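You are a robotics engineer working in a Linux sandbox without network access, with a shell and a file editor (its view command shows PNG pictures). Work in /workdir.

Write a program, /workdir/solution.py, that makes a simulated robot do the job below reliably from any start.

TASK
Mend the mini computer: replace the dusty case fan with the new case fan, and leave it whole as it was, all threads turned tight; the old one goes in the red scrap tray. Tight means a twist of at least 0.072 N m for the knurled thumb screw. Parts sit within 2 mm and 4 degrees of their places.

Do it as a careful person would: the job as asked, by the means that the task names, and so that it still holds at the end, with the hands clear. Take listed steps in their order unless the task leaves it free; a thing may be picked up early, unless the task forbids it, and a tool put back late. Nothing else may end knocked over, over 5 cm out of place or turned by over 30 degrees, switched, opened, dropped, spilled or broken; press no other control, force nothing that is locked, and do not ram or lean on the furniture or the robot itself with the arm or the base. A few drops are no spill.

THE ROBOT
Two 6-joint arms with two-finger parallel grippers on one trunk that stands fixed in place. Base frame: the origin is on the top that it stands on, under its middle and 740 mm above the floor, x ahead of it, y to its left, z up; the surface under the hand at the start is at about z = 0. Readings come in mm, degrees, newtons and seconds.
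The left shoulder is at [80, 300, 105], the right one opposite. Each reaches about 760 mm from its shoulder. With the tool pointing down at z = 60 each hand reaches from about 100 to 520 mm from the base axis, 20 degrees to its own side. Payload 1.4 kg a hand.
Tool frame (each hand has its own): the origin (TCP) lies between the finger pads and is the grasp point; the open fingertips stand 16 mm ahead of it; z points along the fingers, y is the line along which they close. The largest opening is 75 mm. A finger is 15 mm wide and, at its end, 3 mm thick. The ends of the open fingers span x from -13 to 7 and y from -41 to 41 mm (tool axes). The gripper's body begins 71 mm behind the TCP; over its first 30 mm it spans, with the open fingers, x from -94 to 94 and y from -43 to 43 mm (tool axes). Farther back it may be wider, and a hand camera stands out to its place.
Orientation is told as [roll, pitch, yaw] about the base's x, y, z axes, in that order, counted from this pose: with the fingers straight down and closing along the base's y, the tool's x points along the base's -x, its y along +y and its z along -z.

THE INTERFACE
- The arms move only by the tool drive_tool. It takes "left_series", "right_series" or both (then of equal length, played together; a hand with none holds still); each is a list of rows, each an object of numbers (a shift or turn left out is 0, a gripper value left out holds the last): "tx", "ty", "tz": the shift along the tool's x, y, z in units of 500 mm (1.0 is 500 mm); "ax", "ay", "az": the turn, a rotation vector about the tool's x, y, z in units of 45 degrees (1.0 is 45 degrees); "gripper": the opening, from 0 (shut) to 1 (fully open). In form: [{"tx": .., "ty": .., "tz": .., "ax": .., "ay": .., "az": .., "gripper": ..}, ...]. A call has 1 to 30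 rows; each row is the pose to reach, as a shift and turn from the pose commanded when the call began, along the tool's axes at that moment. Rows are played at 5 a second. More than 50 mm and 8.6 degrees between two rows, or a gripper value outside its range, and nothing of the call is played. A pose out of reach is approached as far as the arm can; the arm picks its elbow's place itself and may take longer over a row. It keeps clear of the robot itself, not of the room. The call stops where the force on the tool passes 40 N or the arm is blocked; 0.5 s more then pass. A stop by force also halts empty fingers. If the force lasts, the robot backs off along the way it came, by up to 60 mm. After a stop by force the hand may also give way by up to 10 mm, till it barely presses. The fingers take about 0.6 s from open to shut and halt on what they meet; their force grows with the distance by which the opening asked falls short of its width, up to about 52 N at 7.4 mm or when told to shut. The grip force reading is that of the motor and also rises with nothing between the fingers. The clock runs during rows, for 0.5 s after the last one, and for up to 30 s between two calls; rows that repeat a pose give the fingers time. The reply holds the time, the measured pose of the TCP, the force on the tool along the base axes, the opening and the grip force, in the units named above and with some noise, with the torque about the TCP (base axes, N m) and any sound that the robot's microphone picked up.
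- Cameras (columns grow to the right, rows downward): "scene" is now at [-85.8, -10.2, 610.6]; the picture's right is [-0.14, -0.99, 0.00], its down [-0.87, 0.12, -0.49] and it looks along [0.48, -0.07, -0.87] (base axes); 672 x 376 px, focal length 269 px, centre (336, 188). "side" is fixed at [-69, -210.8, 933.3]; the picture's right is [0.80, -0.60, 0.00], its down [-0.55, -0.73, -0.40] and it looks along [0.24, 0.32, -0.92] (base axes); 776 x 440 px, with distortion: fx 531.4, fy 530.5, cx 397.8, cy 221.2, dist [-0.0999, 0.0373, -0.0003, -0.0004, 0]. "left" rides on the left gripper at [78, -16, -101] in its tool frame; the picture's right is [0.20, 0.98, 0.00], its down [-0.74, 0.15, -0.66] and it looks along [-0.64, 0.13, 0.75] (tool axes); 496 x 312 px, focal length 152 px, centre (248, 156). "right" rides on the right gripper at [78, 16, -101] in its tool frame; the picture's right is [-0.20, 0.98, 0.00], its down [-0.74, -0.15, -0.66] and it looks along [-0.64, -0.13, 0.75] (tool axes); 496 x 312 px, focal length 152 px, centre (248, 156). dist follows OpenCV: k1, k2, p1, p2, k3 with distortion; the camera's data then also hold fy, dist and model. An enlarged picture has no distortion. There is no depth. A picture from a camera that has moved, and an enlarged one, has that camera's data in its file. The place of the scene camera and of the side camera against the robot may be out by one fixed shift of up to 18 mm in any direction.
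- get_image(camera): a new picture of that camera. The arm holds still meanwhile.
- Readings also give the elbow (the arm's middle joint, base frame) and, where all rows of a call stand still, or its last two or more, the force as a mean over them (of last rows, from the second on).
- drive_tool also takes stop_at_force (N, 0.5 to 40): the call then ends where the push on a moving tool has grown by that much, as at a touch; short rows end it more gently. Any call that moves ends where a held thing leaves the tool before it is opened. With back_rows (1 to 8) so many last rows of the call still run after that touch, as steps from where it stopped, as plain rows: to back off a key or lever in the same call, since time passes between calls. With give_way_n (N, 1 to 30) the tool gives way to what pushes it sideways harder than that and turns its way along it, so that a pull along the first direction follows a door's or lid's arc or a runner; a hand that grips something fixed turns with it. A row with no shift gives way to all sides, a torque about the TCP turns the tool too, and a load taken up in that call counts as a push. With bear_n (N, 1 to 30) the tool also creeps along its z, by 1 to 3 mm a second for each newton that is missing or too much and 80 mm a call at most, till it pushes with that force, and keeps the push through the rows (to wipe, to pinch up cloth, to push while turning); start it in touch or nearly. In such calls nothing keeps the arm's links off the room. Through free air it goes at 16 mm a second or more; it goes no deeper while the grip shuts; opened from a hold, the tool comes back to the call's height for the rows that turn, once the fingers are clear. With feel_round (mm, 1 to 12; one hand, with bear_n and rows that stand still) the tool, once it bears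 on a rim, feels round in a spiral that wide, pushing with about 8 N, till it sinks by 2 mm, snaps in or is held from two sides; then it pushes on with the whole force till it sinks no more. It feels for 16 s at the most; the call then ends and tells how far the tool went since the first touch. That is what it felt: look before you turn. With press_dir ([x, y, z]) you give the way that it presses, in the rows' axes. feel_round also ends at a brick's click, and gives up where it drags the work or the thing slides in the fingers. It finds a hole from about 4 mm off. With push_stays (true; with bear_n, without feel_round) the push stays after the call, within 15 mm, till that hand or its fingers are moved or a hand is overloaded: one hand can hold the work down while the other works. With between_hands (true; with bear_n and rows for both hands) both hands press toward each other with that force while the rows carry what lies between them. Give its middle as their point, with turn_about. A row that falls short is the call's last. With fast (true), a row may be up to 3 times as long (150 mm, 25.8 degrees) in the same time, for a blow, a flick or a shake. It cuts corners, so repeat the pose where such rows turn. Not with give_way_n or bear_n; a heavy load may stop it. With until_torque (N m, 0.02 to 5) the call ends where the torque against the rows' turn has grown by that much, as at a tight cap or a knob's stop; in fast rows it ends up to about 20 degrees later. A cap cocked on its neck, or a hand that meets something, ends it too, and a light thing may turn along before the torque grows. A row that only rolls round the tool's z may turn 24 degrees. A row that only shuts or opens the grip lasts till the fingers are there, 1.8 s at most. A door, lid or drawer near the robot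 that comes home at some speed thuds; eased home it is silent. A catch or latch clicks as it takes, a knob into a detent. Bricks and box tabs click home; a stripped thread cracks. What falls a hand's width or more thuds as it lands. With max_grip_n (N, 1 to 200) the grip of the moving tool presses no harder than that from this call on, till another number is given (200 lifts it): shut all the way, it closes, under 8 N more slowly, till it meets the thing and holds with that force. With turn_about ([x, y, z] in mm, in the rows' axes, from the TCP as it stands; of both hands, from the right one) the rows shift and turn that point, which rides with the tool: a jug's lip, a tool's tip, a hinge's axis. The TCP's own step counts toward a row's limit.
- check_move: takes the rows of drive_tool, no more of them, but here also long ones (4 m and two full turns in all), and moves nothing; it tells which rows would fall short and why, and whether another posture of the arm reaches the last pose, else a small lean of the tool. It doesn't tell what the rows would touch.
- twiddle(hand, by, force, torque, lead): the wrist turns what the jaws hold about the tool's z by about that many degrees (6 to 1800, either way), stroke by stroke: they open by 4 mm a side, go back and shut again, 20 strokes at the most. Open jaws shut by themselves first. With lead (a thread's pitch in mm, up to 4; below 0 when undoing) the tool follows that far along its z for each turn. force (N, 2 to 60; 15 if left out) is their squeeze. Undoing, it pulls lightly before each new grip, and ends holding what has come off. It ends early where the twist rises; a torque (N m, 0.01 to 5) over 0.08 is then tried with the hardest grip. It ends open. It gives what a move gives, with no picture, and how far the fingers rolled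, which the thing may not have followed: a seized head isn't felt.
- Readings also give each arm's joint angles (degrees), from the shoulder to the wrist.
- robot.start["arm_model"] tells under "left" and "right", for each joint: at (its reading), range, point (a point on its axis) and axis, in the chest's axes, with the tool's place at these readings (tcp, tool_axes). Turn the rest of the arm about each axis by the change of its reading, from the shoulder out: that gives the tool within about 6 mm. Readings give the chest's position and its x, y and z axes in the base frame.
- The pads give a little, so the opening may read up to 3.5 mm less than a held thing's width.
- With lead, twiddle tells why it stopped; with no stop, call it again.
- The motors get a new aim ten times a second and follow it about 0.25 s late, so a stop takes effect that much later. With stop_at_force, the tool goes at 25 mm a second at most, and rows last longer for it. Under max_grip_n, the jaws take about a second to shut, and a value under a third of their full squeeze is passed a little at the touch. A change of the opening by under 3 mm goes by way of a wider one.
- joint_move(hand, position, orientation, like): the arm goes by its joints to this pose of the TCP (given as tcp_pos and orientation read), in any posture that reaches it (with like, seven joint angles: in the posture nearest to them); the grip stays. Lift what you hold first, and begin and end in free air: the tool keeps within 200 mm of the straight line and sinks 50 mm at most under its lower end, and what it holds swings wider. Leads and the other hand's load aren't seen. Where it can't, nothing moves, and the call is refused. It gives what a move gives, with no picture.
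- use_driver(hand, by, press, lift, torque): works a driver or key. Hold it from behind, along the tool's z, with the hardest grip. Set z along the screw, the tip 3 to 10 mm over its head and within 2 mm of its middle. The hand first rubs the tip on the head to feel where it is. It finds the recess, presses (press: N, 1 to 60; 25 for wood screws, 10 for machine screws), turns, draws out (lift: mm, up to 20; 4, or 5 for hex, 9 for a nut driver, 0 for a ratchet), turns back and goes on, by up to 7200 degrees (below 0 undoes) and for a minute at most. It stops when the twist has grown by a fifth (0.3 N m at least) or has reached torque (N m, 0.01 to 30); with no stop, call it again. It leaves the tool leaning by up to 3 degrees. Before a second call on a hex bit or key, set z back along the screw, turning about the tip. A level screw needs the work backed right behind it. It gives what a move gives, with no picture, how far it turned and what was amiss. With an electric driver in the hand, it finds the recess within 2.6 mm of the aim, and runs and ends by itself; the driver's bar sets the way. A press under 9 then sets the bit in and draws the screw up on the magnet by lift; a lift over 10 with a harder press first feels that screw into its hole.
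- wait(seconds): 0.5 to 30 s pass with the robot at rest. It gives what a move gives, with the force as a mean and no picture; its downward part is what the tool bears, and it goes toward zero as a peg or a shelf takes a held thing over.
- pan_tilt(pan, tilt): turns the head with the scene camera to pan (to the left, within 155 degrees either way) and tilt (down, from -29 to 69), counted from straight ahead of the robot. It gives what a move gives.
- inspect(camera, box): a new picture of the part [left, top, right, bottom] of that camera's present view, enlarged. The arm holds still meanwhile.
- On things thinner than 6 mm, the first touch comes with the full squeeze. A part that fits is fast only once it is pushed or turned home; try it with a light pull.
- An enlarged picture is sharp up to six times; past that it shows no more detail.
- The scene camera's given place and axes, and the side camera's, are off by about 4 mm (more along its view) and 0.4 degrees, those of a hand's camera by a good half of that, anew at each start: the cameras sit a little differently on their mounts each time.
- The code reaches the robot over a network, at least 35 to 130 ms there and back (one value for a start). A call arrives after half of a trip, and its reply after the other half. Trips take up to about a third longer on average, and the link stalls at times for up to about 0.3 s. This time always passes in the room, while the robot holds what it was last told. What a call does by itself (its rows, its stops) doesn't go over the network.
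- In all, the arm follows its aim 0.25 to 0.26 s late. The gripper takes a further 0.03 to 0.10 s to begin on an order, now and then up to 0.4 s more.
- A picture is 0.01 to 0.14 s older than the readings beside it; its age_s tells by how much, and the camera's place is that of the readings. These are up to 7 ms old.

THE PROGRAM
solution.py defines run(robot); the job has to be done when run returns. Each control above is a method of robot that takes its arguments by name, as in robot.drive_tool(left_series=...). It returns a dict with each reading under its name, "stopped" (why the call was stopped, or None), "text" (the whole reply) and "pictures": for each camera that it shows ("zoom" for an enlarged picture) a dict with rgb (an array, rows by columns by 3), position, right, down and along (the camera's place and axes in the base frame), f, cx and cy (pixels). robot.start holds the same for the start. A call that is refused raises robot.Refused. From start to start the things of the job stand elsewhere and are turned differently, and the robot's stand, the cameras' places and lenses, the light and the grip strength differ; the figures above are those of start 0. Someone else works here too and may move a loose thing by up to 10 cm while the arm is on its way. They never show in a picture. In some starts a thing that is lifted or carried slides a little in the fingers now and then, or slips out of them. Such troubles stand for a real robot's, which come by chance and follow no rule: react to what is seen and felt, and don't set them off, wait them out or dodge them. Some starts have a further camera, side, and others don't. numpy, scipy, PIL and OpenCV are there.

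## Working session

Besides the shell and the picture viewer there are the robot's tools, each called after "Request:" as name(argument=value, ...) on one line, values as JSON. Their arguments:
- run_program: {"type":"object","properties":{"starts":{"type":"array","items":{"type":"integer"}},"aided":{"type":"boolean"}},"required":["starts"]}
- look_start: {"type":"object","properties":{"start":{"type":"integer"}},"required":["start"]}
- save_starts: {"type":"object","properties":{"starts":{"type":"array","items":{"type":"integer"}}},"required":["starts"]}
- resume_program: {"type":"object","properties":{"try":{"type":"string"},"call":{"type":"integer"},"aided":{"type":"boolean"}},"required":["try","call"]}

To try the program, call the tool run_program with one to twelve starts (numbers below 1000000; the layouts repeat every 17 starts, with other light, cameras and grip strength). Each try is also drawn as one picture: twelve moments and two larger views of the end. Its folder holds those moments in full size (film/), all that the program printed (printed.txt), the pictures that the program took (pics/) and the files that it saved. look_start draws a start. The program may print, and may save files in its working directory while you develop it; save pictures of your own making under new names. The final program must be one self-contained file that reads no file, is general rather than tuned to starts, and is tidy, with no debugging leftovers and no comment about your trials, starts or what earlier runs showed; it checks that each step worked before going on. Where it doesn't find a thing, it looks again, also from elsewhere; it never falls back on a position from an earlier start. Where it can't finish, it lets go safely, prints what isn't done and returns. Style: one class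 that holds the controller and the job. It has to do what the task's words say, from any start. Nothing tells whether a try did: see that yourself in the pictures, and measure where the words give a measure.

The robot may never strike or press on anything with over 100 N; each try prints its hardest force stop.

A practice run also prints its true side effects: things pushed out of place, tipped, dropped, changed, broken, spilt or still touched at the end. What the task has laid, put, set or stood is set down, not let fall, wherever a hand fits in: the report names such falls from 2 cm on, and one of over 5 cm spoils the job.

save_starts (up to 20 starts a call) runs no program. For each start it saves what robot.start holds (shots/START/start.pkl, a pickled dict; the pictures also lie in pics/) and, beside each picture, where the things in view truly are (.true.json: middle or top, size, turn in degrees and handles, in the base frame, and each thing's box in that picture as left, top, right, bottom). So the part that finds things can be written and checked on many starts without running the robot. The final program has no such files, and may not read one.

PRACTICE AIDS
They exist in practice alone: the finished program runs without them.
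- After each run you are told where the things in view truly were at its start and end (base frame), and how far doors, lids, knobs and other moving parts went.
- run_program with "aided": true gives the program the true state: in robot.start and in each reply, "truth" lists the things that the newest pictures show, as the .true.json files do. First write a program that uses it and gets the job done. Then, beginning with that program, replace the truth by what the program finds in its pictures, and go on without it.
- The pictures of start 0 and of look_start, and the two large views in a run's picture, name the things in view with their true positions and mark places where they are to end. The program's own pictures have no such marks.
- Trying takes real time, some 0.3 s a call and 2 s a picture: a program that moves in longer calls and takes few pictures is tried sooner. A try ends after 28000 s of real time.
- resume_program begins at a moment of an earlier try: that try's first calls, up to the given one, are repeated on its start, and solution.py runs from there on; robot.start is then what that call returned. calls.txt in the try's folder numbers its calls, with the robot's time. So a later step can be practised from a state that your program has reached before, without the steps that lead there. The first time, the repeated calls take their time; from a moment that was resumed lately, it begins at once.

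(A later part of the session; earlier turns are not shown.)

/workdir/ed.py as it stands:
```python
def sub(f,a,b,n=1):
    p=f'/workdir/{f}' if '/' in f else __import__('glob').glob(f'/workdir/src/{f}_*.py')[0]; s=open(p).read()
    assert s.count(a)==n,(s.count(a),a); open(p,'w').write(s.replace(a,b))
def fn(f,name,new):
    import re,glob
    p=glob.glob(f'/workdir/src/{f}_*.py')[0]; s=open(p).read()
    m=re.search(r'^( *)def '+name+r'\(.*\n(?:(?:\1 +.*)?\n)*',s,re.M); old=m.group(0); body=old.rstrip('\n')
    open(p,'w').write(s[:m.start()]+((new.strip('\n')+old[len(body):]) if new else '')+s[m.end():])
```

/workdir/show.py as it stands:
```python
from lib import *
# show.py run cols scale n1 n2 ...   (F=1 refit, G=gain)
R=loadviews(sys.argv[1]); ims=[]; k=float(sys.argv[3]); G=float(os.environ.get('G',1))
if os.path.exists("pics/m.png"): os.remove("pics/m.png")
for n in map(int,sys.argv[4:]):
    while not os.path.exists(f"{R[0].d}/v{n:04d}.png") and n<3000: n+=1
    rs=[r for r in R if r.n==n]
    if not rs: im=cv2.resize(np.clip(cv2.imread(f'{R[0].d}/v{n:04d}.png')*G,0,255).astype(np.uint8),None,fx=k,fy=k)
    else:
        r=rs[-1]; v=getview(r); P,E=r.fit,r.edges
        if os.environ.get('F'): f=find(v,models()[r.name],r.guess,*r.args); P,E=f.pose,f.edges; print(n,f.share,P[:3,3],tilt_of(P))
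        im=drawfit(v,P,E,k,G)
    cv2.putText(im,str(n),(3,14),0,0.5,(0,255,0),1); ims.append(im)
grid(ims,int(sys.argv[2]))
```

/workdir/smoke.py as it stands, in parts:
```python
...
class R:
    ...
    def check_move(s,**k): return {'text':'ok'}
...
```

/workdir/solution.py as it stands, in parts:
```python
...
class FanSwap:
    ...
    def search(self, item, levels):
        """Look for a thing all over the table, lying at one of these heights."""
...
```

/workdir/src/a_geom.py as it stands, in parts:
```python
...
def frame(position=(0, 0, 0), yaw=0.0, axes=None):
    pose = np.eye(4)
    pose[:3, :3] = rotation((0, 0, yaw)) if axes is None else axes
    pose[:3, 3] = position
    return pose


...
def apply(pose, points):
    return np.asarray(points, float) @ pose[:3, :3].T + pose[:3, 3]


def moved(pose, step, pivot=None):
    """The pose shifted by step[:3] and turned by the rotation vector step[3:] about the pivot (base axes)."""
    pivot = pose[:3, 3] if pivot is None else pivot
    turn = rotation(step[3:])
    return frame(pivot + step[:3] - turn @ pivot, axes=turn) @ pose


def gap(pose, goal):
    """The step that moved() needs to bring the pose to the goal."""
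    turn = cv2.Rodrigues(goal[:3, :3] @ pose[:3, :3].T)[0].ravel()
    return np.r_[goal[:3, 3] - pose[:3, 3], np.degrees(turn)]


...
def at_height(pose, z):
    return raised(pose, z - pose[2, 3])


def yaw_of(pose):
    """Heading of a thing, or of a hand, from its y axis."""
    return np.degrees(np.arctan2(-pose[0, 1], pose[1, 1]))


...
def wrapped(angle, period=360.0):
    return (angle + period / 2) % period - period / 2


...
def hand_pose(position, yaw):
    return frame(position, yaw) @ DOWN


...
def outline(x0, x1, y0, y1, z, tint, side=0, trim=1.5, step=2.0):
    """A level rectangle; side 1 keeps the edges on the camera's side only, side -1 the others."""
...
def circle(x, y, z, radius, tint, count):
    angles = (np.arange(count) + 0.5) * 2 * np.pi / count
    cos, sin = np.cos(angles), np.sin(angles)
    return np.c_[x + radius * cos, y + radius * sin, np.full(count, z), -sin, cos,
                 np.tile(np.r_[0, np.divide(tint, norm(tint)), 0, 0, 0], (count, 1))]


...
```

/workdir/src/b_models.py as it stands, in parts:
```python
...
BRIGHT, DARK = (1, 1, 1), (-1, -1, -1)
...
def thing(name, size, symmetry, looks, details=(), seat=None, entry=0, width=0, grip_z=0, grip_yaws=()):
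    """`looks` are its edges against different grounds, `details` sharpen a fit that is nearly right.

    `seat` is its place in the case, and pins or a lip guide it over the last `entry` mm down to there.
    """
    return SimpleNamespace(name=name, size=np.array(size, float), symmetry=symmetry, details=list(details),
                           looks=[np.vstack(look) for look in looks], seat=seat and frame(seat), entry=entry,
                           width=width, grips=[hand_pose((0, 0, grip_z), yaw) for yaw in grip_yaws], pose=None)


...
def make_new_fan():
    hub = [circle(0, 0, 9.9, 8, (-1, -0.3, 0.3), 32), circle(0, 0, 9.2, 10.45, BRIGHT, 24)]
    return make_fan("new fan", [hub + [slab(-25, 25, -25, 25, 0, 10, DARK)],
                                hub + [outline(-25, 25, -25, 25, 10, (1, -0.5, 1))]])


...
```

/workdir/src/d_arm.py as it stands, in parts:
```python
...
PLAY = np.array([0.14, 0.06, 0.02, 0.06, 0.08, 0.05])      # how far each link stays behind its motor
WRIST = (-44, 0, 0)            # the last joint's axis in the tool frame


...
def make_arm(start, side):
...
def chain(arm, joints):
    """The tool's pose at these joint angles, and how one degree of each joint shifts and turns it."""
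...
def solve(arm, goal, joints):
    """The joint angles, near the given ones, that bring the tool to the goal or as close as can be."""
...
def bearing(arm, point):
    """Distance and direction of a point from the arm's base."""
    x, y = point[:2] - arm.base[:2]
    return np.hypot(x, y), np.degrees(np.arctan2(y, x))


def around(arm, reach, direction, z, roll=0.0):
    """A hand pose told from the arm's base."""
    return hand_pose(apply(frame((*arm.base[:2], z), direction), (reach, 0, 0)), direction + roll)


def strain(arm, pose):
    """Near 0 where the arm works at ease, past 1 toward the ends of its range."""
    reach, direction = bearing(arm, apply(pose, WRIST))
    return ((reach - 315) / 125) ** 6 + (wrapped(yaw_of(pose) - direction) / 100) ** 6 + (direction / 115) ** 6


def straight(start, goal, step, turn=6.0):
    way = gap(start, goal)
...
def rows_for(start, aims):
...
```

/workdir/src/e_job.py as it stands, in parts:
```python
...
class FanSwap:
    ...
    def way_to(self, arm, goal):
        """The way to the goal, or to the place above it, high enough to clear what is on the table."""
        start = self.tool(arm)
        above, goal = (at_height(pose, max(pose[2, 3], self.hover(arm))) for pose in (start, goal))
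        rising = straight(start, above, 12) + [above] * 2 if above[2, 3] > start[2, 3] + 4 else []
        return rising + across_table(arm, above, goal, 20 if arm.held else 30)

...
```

View /workdir/pics/m.png

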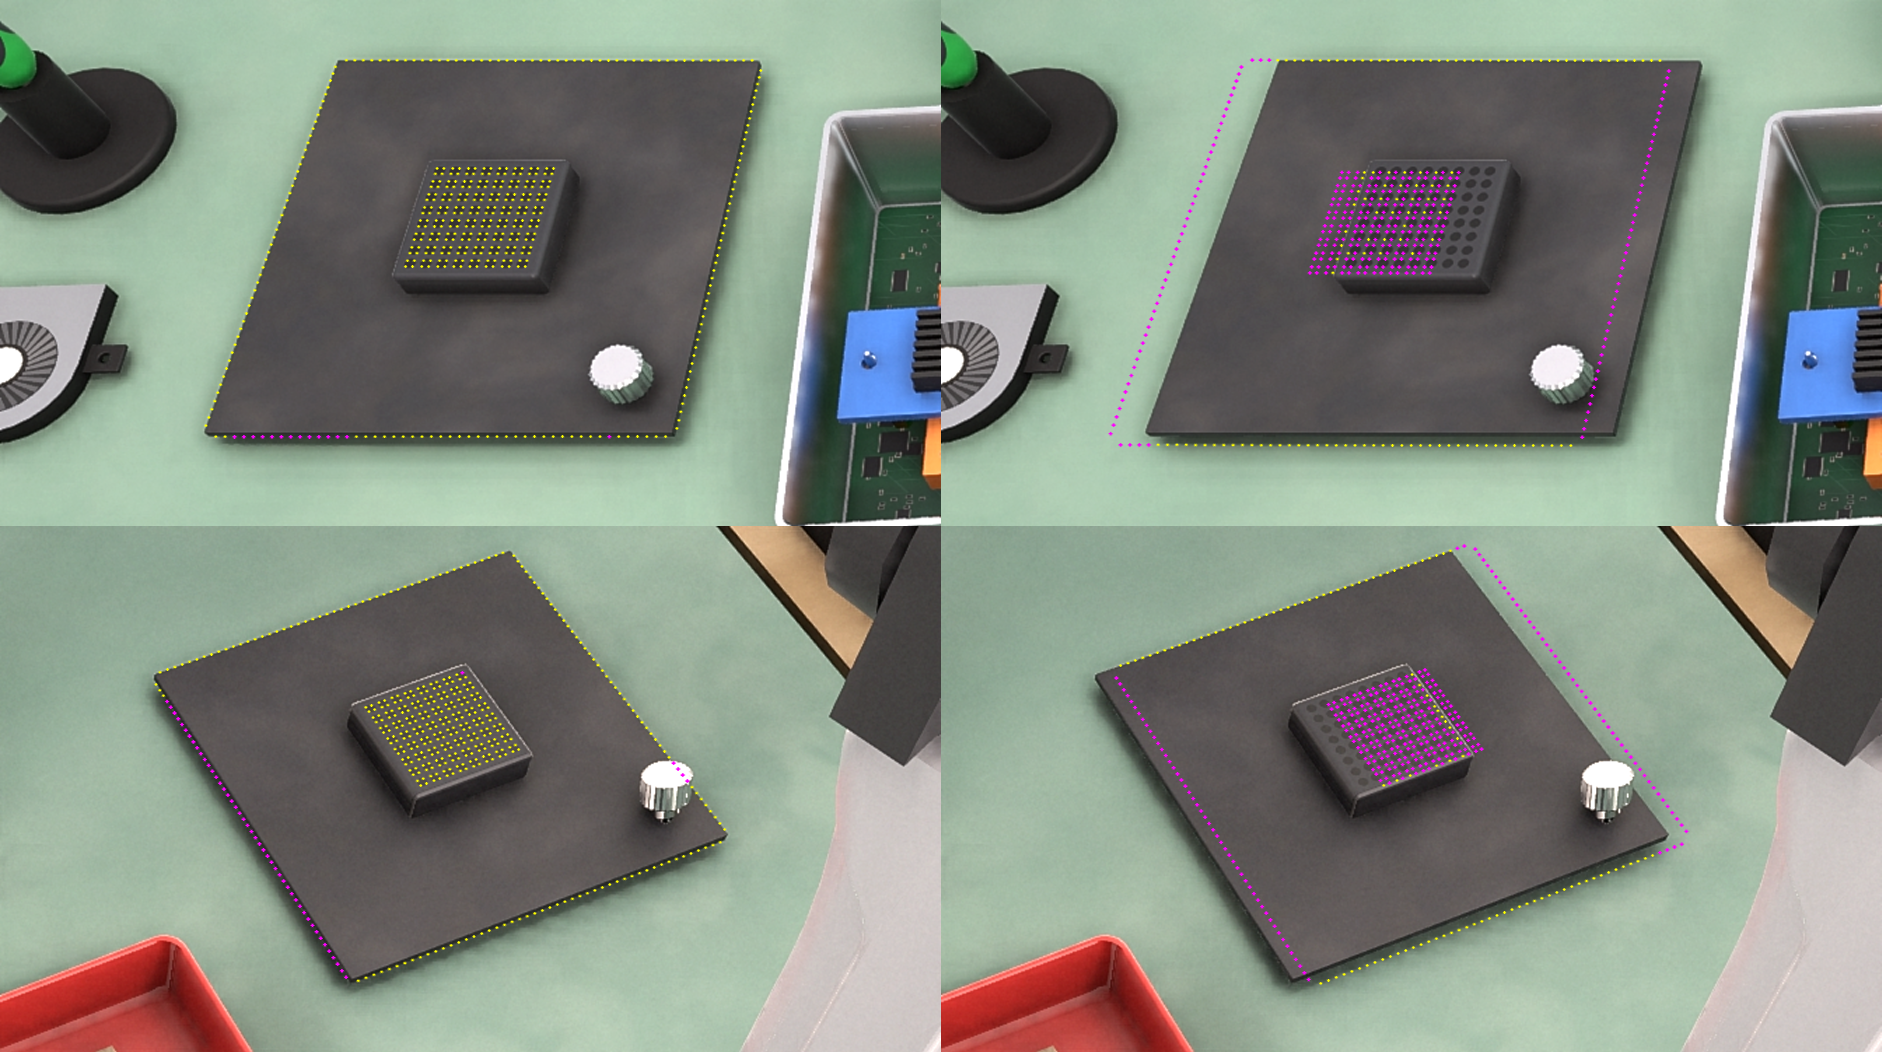

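```bash
cd /workdir && python3 - <<'E'
from ed import *
fn('b','make_lid','''
def make_lid():
    far = outline(-75, 75, -75, 75, 8, (-0.3, -1, -0.3), -1, step=3)
    looks = [[far, outline(-75, 75, -75, 75, z, tint, 1, step=3)] for z, tint in ((6, (-0.3, -1, -0.3)), (8, (1, -1, 1)))]
    vents = [circle(5.27 * (i - 3.5), 5.27 * (j - 3.5), 20.4, 1.6, DARK, 4) for i in range(8) for j in range(8)]
    return thing("lid", (150, 150, 8), 360, looks, vents,
                 seat=(0, 0, 52), entry=8, width=48, grip_z=28, grip_yaws=(0, 90, 180, 270))
''')
E
ONLY=lid python3 reg.py & for o in fan; do ONLY=$o python3 reg.py; done; wait; (ONLY=duct python3 reg.py & ONLY=computer python3 reg.py; ONLY=tray python3 reg.py; wait)
```

```text
('lid', 'h', '') 14 share [0.83 0.85 0.93] tilt [0.45 2.46] 
('dusty fan', 'h', '') 14 share [0.67 0.71 0.81] tilt [0.33 1.04] 
('dusty fan', 'h', 'low') 10 share [0.92 0.94 0.96] tilt [0.53 0.77] 
('lid', 'h', 'low') 14 share [0.31 0.93 0.95] tilt [1.26 2.48] LOW21s6:606(0.31)
('dusty fan', 'sc', '') 7 share [0.84 0.86 0.92] tilt [0.26 0.41] 
('lid', 'sc', '') 14 share [0.7  0.94 0.98] tilt [0.12 0.42] 
('dusty fan', 'sc', 'low') 12 share [0.85 0.86 0.88] tilt [0.25 1.09] 
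('lid', 'sc', 'low') 8 share [0.98 0.98 0.99] tilt [0.12 0.18] 
('new fan', 'h', '') 14 share [0.73 0.83 0.9 ] tilt [0.67 1.38] 
('new fan', 'h', 'low') 14 share [0.88 0.89 0.92] tilt [1.31 1.91] 
('new fan', 'sc', '') 1 share [0.49 0.54 0.74] tilt [3.54 6.02] LOW21s1:845(0.44)
('new fan', 'sc', 'low') 14 share [0.97 0.97 0.98] tilt [0.29 0.85] 
('air duct', 'h', '') 14 share [0.66 0.82 0.95] tilt [0.59 0.95] 
('computer', 'h', '') 14 share [0.66 0.83 0.91] tilt [0.33 1.19] 0s2:331L3(0.66/0.86)
('air duct', 'h', 'low') 14 share [0.73 0.73 0.96] tilt [0.72 0.96] 
('computer', 'sc', '') 14 share [0.46 0.89 0.95] tilt [0.15 0.31] LOW20s7:17(0.46)
('scrap tray', 'h', '') 10 share [0.99 0.99 1.  ] tilt [0.59 0.85] 
('air duct', 'sc', '') 13 share [0.08 0.63 0.95] tilt [0.26 4.13] LOW20s11:246(0.54) 0s7:205L3(0.71/0.86) LOW20s11:407(0.08)
('scrap tray', 'sc', '') 14 share [0.86 0.87 0.99] tilt [1.2  2.13] 
('air duct', 'sc', 'low') 10 share [0.71 0.71 0.93] tilt [0.63 1.09] 
```

```bash
cd /workdir && ./L 021_start1 838 850 | grep -v learn | cut -c1-170 | head -20; F=1 G=1.3 python3 show.py 021_start1/ 2 1.3 845 846
```

```text
 840 1157 glide miss [-1.2 0.7 9.4 -0.3 -0. 0.1]
 840 1157 BUILD_IN new fan 
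 840 1157 SURVEY 
 843 1166 fit 843 scene computer r9 share 0.90 hits 379/420 (253.1,29.4,0.2 y-0.6 t0.2) d [1. -0.7 1.9 -0.1 -0.1 -0.1] 0.2s
 844 1166 fit 844 scene scrap tray r9 share 0.99 hits 116/236 (223.1,-168.9,6.5 y-1.0 t1.3) d [0.1 0. -0.1 -0.1 -0. -0.1] 0.1s
 845 1166 fit 845 scene new fan r9 share 0.16 hits 29/272 (112.1,126.4,39.5 y-88.8 t0.8) d [-8.6 -11.1 -1.6 0.2 -0.8 1.] 0.3s
 846 1166 fit 846 scene new fan r24 share 0.97 hits 175/272 (119.0,134.6,-1.3 y-88.6 t0.3) d [-1.6 -3. -42.3 -0. 0.2 1.2] 0.4s
 849 1166 plan -> [left,(0.0,0.0,19.5 y-0.0 t0.0),(231.3,41.7,20.3 y-90.6 t0.2)]
 849 1166 PICK left new fan (0.0,0.0,19.5 y-0.0 t0.0) 
845 0.1641023970751377 [120.96 126.64  39.25] 0.5542390105314455
846 0.9733782201492548 [119.03 134.55  -1.28] 0.33268171396779356
```

View /workdir/pics/m.png

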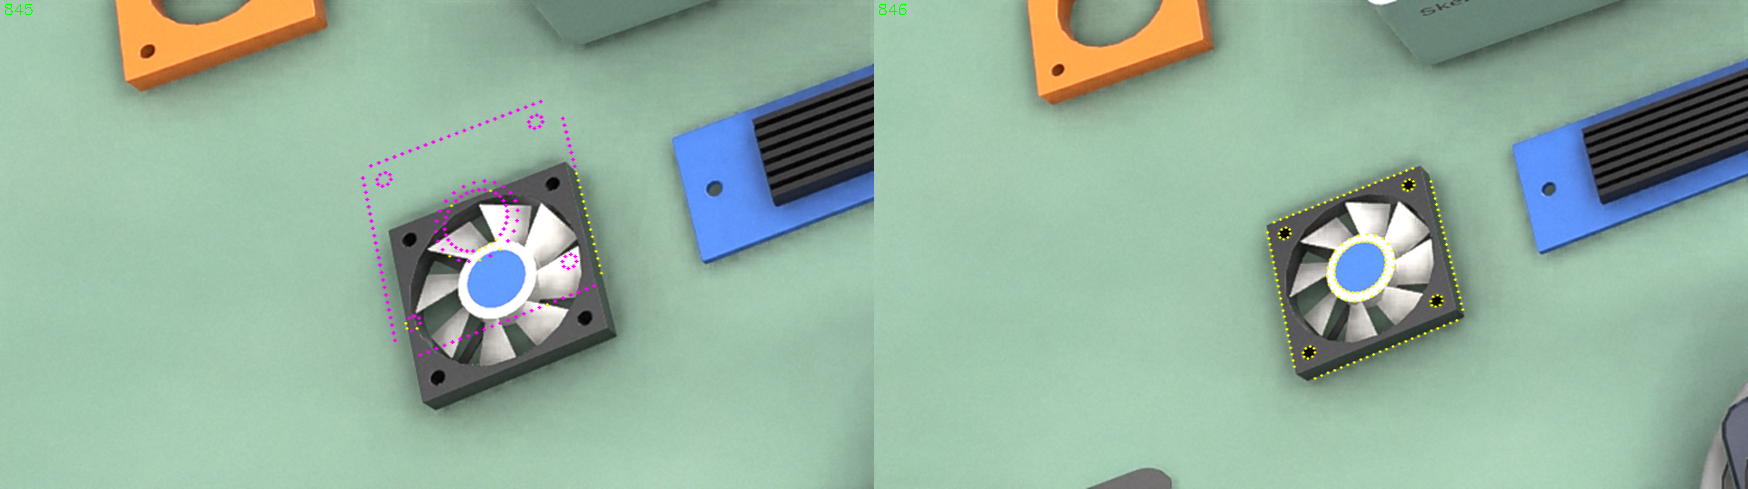

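```bash
cd /workdir && V=1 ./L 021_start1 828 840 | grep -v "learn\|TRUTH" | cut -c1-190 | tail -22; python3 - <<'E'
import pickle,numpy as np
s=pickle.load(open('/workdir/shots/0/start.pkl','rb')); m=s['arm_model']['left']
for k in m: print(k,m[k])
E
```

```text
 828 1139 . l 7 [236.2,42.5,94.6] F [0.3,-0.2,-3.8] Tz 0.03 o 49.0 
 828 1139 glide miss [1. -0.8 -1.6 -0.4 -0.2 -0.1]
 830 1143 . l 17 [121.5,133.8,92.9] F [0.2,-3.6,2.5] Tz 0.05 o 49.0 
 831 1145 . l 4 {'stop_at_force': 22} [122.0,133.3,86.8] F [-0.3,0.1,2.0] Tz 0.07 o 49.0 
 832 1146 . l 4 {'stop_at_force': 22} [120.8,133.8,81.1] F [0.2,0.5,1.8] Tz 0.01 o 49.0 
 833 1147 . l 4 {'stop_at_force': 22} [121.4,134.4,75.4] F [-0.3,0.3,2.7] Tz -0.07 o 49.0 
 834 1149 . l 4 {'stop_at_force': 22} [122.1,134.2,69.2] F [-0.1,-0.4,2.5] Tz -0.02 o 49.0 
 835 1150 . l 4 {'stop_at_force': 22} [120.4,135.4,62.4] F [0.9,-1.5,1.9] Tz -0.02 o 49.0 
 836 1152 . l 4 {'stop_at_force': 22} [121.2,135.5,59.0] F [0.3,-0.5,1.5] Tz 0.0 o 49.0 
 837 1152 . l 4 {'stop_at_force': 22} [121.2,135.6,58.9] F [0.0,-1.2,1.8] Tz -0.01 o 49.0 
 837 1152 feel HELD [0.7 1.4 53.1 0.2 0.1 0.2]
 837 1152 LET_GO left 
 838 1154 . l 5 [122.1,134.9,66.3] F [-0.9,-0.2,-3.0] Tz -0.06 o 49.0 
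 839 1155 . l 2 [121.8,135.0,67.1] F [0.4,-2.2,-1.2] Tz -0.05 o 59.0 
 840 1157 . l 8 [120.2,135.5,113.8] F [-0.1,0.8,-2.1] Tz -0.05 o 59.0 
 840 1157 glide miss [-1.2 0.7 9.4 -0.3 -0. 0.1]
 840 1157 BUILD_IN new fan 
 840 1157 SURVEY 
at [0.34, 4.04, 0.0, 97.98, 77.51, 89.57, 0.71]
range [[-148.0, 173.0], [-88.0, 118.0], [0.0, 0.0], [2.0, 175.0], [-88.0, 88.0], [2.0, 178.0], [-118.0, 118.0]]
point [[60.0, 300.0, -40.9], [80.0, 299.9, 0.0], [80.0, 299.9, 0.0], [98.6, 299.7, 263.4], [350.7, 298.3, 271.1], [390.8, 298.0, 197.4], [351.6, 298.0, 161.8]]
axis [[0.0, 0.0, -1.0], [0.0059, 1.0, 0.0], [0.0, 0.0, 0.0], [0.0059, 1.0, 0.0], [0.0059, 1.0, 0.0], [1.0, -0.0059, 0.0084], [-0.0083, 0.0075, 0.9999]]
slides [False, False, False, False, False, False, False]
tcp [308.7, 296.7, 30.4]
tool_axes [[-0.9999, -0.0065, -0.0083], [-0.0065, 1.0, -0.0076], [0.0083, -0.0075, -0.9999]]
```

```bash
cd /workdir && cat > t3.py <<'E'
from lib import *
s=pickle.load(open('/workdir/shots/1/start.pkl','rb')); a=make_arm(s,'left'); print(a.base, a.limits.T)
for yaw in (-89,0,-178):
  print(yaw,solve(a,hand_pose((121,135,59),yaw),solve(a,hand_pose((200,150,100),-80),a.links)))
for z in (15,60,106,165,200):
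  for reach in (130,160,190,220,400,440,470):
    print(z,reach,[solve(a,around(a,reach,0,z,r),a.links).round()[1:4] for r in (0,90)])
E
python3 t3.py; grep -h " check " runs/02*/log.txt | cut -c1-260 | head; grep -v "^ *[0-9]* *[0-9.]* *\(inspect\|drive_tool\)" runs/021_start1/calls.txt | head -5; sed -n 836,840p runs/021_start1/calls.txt | cut -c1-300
```

```text
[ 59.8 300.1  64. ] [[-148.  -88.    2.  -88.    2. -118.]
 [ 173.  118.  175.   88.  178.  118.]]
-89 [ 73.49  -9.92 128.78  61.13  90.   -15.51]
0 [ 57.5  -15.17 132.8   62.36  90.    57.5 ]
-178 [ 84.08 -22.19 137.41  64.77  90.   -93.93]
15 130 [array([-17., 145.,  52.]), array([-27., 150.,  57.])]
15 160 [array([ -9., 139.,  50.]), array([-19., 146.,  53.])]
15 190 [array([ -2., 133.,  50.]), array([-12., 141.,  51.])]
15 220 [array([  4., 126.,  50.]), array([ -5., 135.,  50.])]
15 400 [array([42., 73., 66.]), array([32., 88., 59.])]
15 440 [array([53., 52., 75.]), array([41., 73., 65.])]
15 470 [array([73., 14., 93.]), array([49., 59., 71.])]
60 130 [array([-21., 136.,  64.]), array([-30., 141.,  69.])]
60 160 [array([-13., 131.,  62.]), array([-23., 137.,  65.])]
60 190 [array([ -6., 126.,  61.]), array([-15., 133.,  63.])]
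60 220 [array([  0., 119.,  60.]), array([ -9., 127.,  61.])]
60 400 [array([41., 64., 75.]), array([30., 81., 69.])]
60 440 [array([55., 39., 86.]), array([40., 65., 75.])]
60 470 [array([ 75.,  -0., 105.]), array([50., 49., 82.])]
106 130 [array([-22., 126.,  75.]), array([-31., 131.,  79.])]
106 160 [array([-15., 122.,  73.]), array([-24., 128.,  76.])]
106 190 [array([ -8., 116.,  72.]), array([-17., 123.,  74.])]
106 220 [array([ -2., 110.,  71.]), array([-10., 118.,  72.])]
106 400 [array([42., 52., 86.]), array([30., 71., 79.])]
106 440 [array([52., 36., 92.]), array([41., 53., 86.])]
106 470 [array([ 71.,  -2., 110.]), array([55., 28., 97.])]
165 130 [array([-21., 112.,  88.]), array([-28., 116.,  92.])]
165 160 [array([-14., 108.,  86.]), array([-22., 113.,  89.])]
165 190 [array([ -8., 103.,  85.]), array([-16., 109.,  87.])]
165 220 [array([-1., 97., 85.]), array([-10., 104.,  85.])]
165 400 [array([ 54.,  15., 111.]), array([33., 53., 94.])]
165 440 [array([ 64.,  -2., 116.]), array([ 56.,  10., 113.])]
165 470 [array([ 66.,  -2., 114.]), array([ 58.,  10., 111.])]
200 130 [array([-18., 103.,  96.]), array([-26., 107.,  99.])]
200 160 [array([-12.,  98.,  94.]), array([-20., 104.,  97.])]
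200 190 [array([-6., 93., 93.]), array([-14., 100.,  95.])]
200 220 [array([ 0., 87., 93.]), array([-8., 95., 93.])]
200 400 [array([ 59.,  -2., 122.]), array([ 39.,  34., 107.])]
200 440 [array([ 61.,  -2., 119.]), array([ 52.,  12., 115.])]
200 470 [array([ 63.,  -2., 117.]), array([ 59.,   3., 118.])]
 270    633    check left hand would fall short: row 11, 12, 13 (row 11: the arm would meet the robot's body; short by 36.0 mm and 14.0 degrees; no clear posture reaches the last pose from he
 271    633    check left hand would fall short: row 11, 12, 13 (row 11: the arm would meet the robot's body; short by 36.0 mm and 14.0 degrees; no clear posture reaches the last pose from he
 272    633    check left hand would fall short: row 13 (row 13: the arm would meet the robot's body; short by 11.0 mm and 0.0 degrees; no clear posture reaches the last pose from here; it do
 273    633    check left hand would fall short: row 13 (row 13: the arm would meet the robot's body; short by 11.0 mm and 0.0 degrees; no clear posture reaches the last pose from here; it do
 162    407    check right hand would fall short: row 8 (row 8: joint 4 at its end (1 is at the shoulder); short by 7.0 mm and 0.0 degrees; another posture of the arm reaches the last pose)
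 163    407    check right hand would fall short: row 8 (row 8: joint 4 at its end (1 is at the shoulder); short by 7.0 mm and 0.0 degrees; another posture of the arm reaches the last pose)
 164    407    check right hand would fall short: row 8 (row 8: joint 4 at its end (1 is at the shoulder); short by 7.0 mm and 0.0 degrees; another posture of the arm reaches the last pose)
 165    407    check right hand would fall short: row 8 (row 8: joint 4 at its end (1 is at the shoulder); short by 7.0 mm and 0.0 degrees; another posture of the arm reaches the last pose)
 166    407    check right hand would fall short: row 8 (row 8: joint 4 at its end (1 is at the shoulder); short by 7.0 mm and 0.0 degrees; another posture of the arm reaches the last pose)
 167    407    check right hand would fall short: row 8 (row 8: joint 4 at its end (1 is at the shoulder); short by 7.0 mm and 0.0 degrees; another posture of the arm reaches the last pose)
1 2.2 s drive_tool
2 3.2 s drive_tool
3 7.0 s drive_tool
4 9.4 s drive_tool
5 9.5 s inspect
836 1151.5 s drive_tool
837 1152.3 s drive_tool
838 1153.9 s drive_tool
839 1155.1 s drive_tool
840 1157.3 s drive_tool
```

```bash
cd /workdir && cat src/a_geom.py src/b_models.py src/c_vis.py src/d_arm.py > solution.py && cat >> solution.py <<'E'
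import re
def run(robot):
    arm=make_arm(robot.start,'left')
    def short(poses):
        t=robot.check_move(left_series=rows_for(arm.aim,poses))['text']
        m=re.search(r'fall short: row (\d+).*?\(row \d+: ([^;]*);',t)
        return (int(m.group(1))-1,m.group(2)[-12:]) if m else (None,'')
    for z in (18,45,75,106,150):
        out=[]
        for roll in (-90,-45,0,45,90):
            rs=np.arange(290,90,-10); k,w=short([around(arm,300,-50,100,roll)]+[around(arm,r,-50,z,roll) for r in rs])
            out.append((int(rs[k-1]) if k else k,w))
        print('own',z,out)
    for z in (18,106):
      for ang in (90,60,30,0):
        out=[]
        for roll in (-90,-45,0,45,90):
            rs=np.arange(100 if ang==90 else 130 if ang==60 else 200,20,-10); P=[apply(frame(yaw=ang),(r,0,z)) for r in rs]
            poses=[hand_pose(p,bearing(arm,p)[1]+roll) for p in P]
            k,w=short([around(arm,280,-55,106,roll),at_height(poses[0],106)]+poses)
            out.append((int(rs[k-2]) if k and k>1 else k,w[-4:]))
        print('pole',z,ang,out)
E
```

```text
(no output)
```

Request:
run_program(starts=[0], aided=true)

```text
start 0: the program ran to its end; ended at 7 s after 65 calls; force stops 0; side effects: none; picture: runs/022_start0/film.png
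truly, at the start (base frame, mm): new case fan middle [181.0, 214.0, 5.0], turned 88.0 degrees; mini computer lid middle [265.0, 30.0, 63.0], turned -90.0 degrees; knurled thumb screw middle [206.0, -29.0, 63.0], turned -90.0 degrees; scrap top [240.0, -170.0, 4.0], turned -90.0 degrees; green cross screwdriver middle [381.0, 385.0, 70.0], turned -90.0 degrees; netbook blower middle [288.0, 380.0, 4.0], turned -90.0 degrees; silver cross screw middle [200.0, 351.0, 18.0], turned -90.0 degrees; screwdriver foot middle [380.0, 385.0, 20.0], turned -90.0 degrees; silver cross screw middle [200.0, 379.0, 18.0], turned -90.0 degrees; screw rail middle [200.0, 365.0, 9.0], turned -90.0 degrees; silver cross screw middle [200.0, 407.0, 18.0], turned -90.0 degrees; flat netbook battery middle [290.0, 492.0, 17.0], turned 0.0 degrees; battery rest middle [290.0, 485.0, 6.0], turned 0.0 degrees; red scrap tray middle [240.0, -170.0, 15.0], turned -90.0 degrees; leaflet middle [476.0, 68.0, 133.0], turned -91.0 degrees; mini computer middle [265.0, 30.0, 29.0], turned -90.0 degrees
truly, at the end (base frame, mm): new case fan middle [181.0, 214.0, 5.0], turned 88.0 degrees; mini computer lid middle [265.0, 30.0, 63.0], turned -90.0 degrees; knurled thumb screw middle [206.0, -29.0, 63.0], turned -90.0 degrees; scrap top [240.0, -170.0, 4.0], turned -90.0 degrees; green cross screwdriver middle [381.0, 385.0, 70.0], turned -90.0 degrees; netbook blower middle [288.0, 380.0, 4.0], turned -90.0 degrees; silver cross screw middle [200.0, 351.0, 18.0], turned -90.0 degrees; screwdriver foot middle [380.0, 385.0, 20.0], turned -90.0 degrees; silver cross screw middle [200.0, 379.0, 18.0], turned -90.0 degrees; screw rail middle [200.0, 365.0, 9.0], turned -90.0 degrees; silver cross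 screw middle [200.0, 407.0, 18.0], turned -90.0 degrees; flat netbook battery middle [290.0, 492.0, 17.0], turned 0.0 degrees; battery rest middle [290.0, 485.0, 6.0], turned 0.0 degrees; red scrap tray middle [240.0, -170.0, 15.0], turned -90.0 degrees; leaflet middle [476.0, 68.0, 133.0], turned -91.0 degrees; mini computer middle [265.0, 30.0, 29.0], turned -90.0 degrees
own 18 [(150, "robot's body"), (130, "robot's body"), (160, "robot's body"), (None, ''), (130, "robot's body")]
own 45 [(130, "robot's body"), (120, "robot's body"), (150, "robot's body"), (None, ''), (120, "robot's body")]
own 75 [(110, "robot's body"), (None, ''), (120, "robot's body"), (None, ''), (120, "robot's body")]
own 106 [(100, "robot's body"), (None, ''), (None, ''), (None, ''), (100, "robot's body")]
own 150 [(130, 'he shoulder)'), (100, 'he shoulder)'), (None, ''), (100, 'he shoulder)'), (130, 'he shoulder)')]
pole 18 90 [(1, 'body'), (1, 'body'), (1, 'body'), (1, 'body'), (100, 'body')]
pole 18 60 [(120, 'body'), (130, 'body'), (130, 'body'), (100, 'body'), (90, 'body')]
pole 18 30 [(130, 'body'), (140, 'body'), (110, 'body'), (100, 'body'), (100, 'body')]
pole 18 0 [(130, 'body'), (110, 'body'), (100, 'body'), (70, 'body'), (80, 'body')]
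pole 106 90 [(1, 'body'), (1, 'body'), (1, 'body'), (1, 'body'), (70, 'body')]
pole 106 60 [(90, 'body'), (90, 'body'), (110, 'body'), (60, 'body'), (60, 'body')]
pole 106 30 [(90, 'body'), (100, 'body'), (70, 'body'), (70, 'body'), (80, 'body')]
pole 106 0 [(80, 'body'), (80, 'body'), (70, 'body'), (50, 'body'), (60, 'body')]
```

```bash
cd /workdir && cp -r src src_021 && python3 - <<'E'
from ed import *
# ---- arm
fn('d','solve','''
def solve(arm, goal, joints, most=np.inf):
    """The joint angles, near the given ones, for the goal. Past the `most` that the wrist bends, the hand leans."""
    weights = np.diag([1, 1, 1, 0.01, 0.01, 0.01])
    for _ in range(25):
        pose, slopes = chain(arm, joints)
        give = inv(slopes.T @ weights @ slopes + 1e-5 * np.eye(6))
        change = give @ slopes.T @ weights @ gap(pose, goal)
        change -= give[BEND] / give[BEND, BEND] * max(joints[BEND] + change[BEND] - most, 0)
        joints = joints + change / max(1.0, abs(change).max() / 25)
        if abs(change).max() < 0.05:
            break
    return joints
''')
sub('d','''WRIST = (-44, 0, 0)            # the last joint's axis in the tool frame
''','''BEND = 3                       # the joint that bends the wrist down
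WRIST = (-44, 0, -131)         # the last joint in the tool frame
''')
fn('d','strain','''
def strain(arm, pose):
    """Near 0 where the arm works at ease, past 1 toward the ends of its range and close to the trunk."""
    reach, direction = bearing(arm, apply(pose, WRIST))
    roll = wrapped(yaw_of(pose) - direction)
    return sum(part ** 6 for part in ((reach - 320) / 120, roll / 100, direction / 115, 125 / norm(pose[:2, 3])))
''')
fn('d','across_table','''
def across_table(arm, start, goal):
    """A straight way for the upright hand that keeps off the arm's own base and turns as the wrist can."""
    (near, first), (far, last) = bearing(arm, start[:3, 3]), bearing(arm, goal[:3, 3])
    rolls = wrapped(yaw_of(start) - first), wrapped(yaw_of(goal) - last)
    count = int(max(norm(gap(start, goal)[:3]) / 18, abs(last - first) / 5, abs(rolls[1] - rolls[0]) / 6)) + 2
    directions = np.linspace(first, last, count)
    line = np.array([bearing(arm, point) for point in np.linspace(start[:3, 3], goal[:3, 3], count)])
    reaches = np.maximum(line[:, 0], np.minimum(np.linspace(near, far, count), 230))
    return [around(arm, reach, direction, start[2, 3], roll)
            for reach, direction, roll in zip(reaches, directions, np.linspace(*rolls, count))]
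''')
# ---- models: leaning grips
sub('b','''    return SimpleNamespace(name=name, size=np.array(size, float), symmetry=symmetry, details=list(details),
                           looks=[np.vstack(look) for look in looks], seat=seat and frame(seat), entry=entry,
                           width=width, grips=[hand_pose((0, 0, grip_z), yaw) for yaw in grip_yaws], pose=None)
''','''    leans = [moved(np.eye(4), np.array([0, 0, 0, 0, lean, 0]), np.array([0, 0, 13])) for lean in (0, -20, 20)]
    grips = [hand_pose((0, 0, grip_z), yaw) @ lean for lean in leans for yaw in grip_yaws]
    return SimpleNamespace(name=name, size=np.array(size, float), symmetry=symmetry, details=list(details),
                           looks=[np.vstack(look) for look in looks], seat=seat and frame(seat), entry=entry,
                           width=width, grips=grips, pose=None)
''')
E
python3 - <<'E'
import os; os.chdir('/workdir')
from lib import *
import time
s=pickle.load(open('/workdir/shots/1/start.pkl','rb')); a=make_arm(s,'left')
j=a.links
for reach in (240,300,360,420,460):
    g=around(a,reach,0,175,0); j=solve(a,g,j,86); print(reach,j,gap(g,chain(a,j)[0]))
t=time.time(); w=across_table(a,around(a,240,80,175),hand_pose((215,-20,106),-10)); print(time.time()-t,len(w)); print(np.array([[*p[:2,3],yaw_of(p)] for p in w[::3]]).round())
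w=across_table(a,hand_pose((265,30,106),0),hand_pose((300,400,106),0)); print(np.array([[*p[:2,3],yaw_of(p)] for p in w[::3]]).round())
print([apply(g,[(5.5,0,17),(-5.5,0,17)])[:,2] for g in make_new_fan().grips[::4]])
E
```

```text
240 [ 0.    2.56 90.38 86.   90.    0.  ] [-0.    0.   -0.   -0.   -1.05 -0.  ]
300 [ 0.   14.2  76.62 86.   90.    0.  ] [-0.    0.   -0.01 -0.   -3.17 -0.  ]
360 [ 0.   24.98 61.56 86.   90.    0.  ] [-0.01  0.   -0.01 -0.   -7.45 -0.  ]
420 [ 0.   35.87 44.54 86.   90.    0.  ] [ -0.02   0.    -0.02  -0.   -13.58  -0.  ]
460 [ 0.   43.73 31.41 86.   90.   -0.  ] [ -0.03   0.    -0.03  -0.   -18.86  -0.  ]
0.004889011383056641 33
[[101. 536.  80.]
 [152. 511.  72.]
 [198. 484.  63.]
 [237. 446.  55.]
 [267. 401.  46.]
 [284. 350.  38.]
 [290. 296.  29.]
 [282. 242.  21.]
 [263. 192.  12.]
 [262. 120.   4.]
 [244.  36.  -4.]]
[[265.  30.  -0.]
 [284.  98.  -0.]
 [291. 160.  -0.]
 [291. 214.  -0.]
 [289. 261.  -0.]
 [290. 304.  -0.]
 [295. 349.  -0.]
 [300. 400.  -0.]]
[array([2.5, 2.5]), array([0.86, 4.62]), array([4.62, 0.86])]
```

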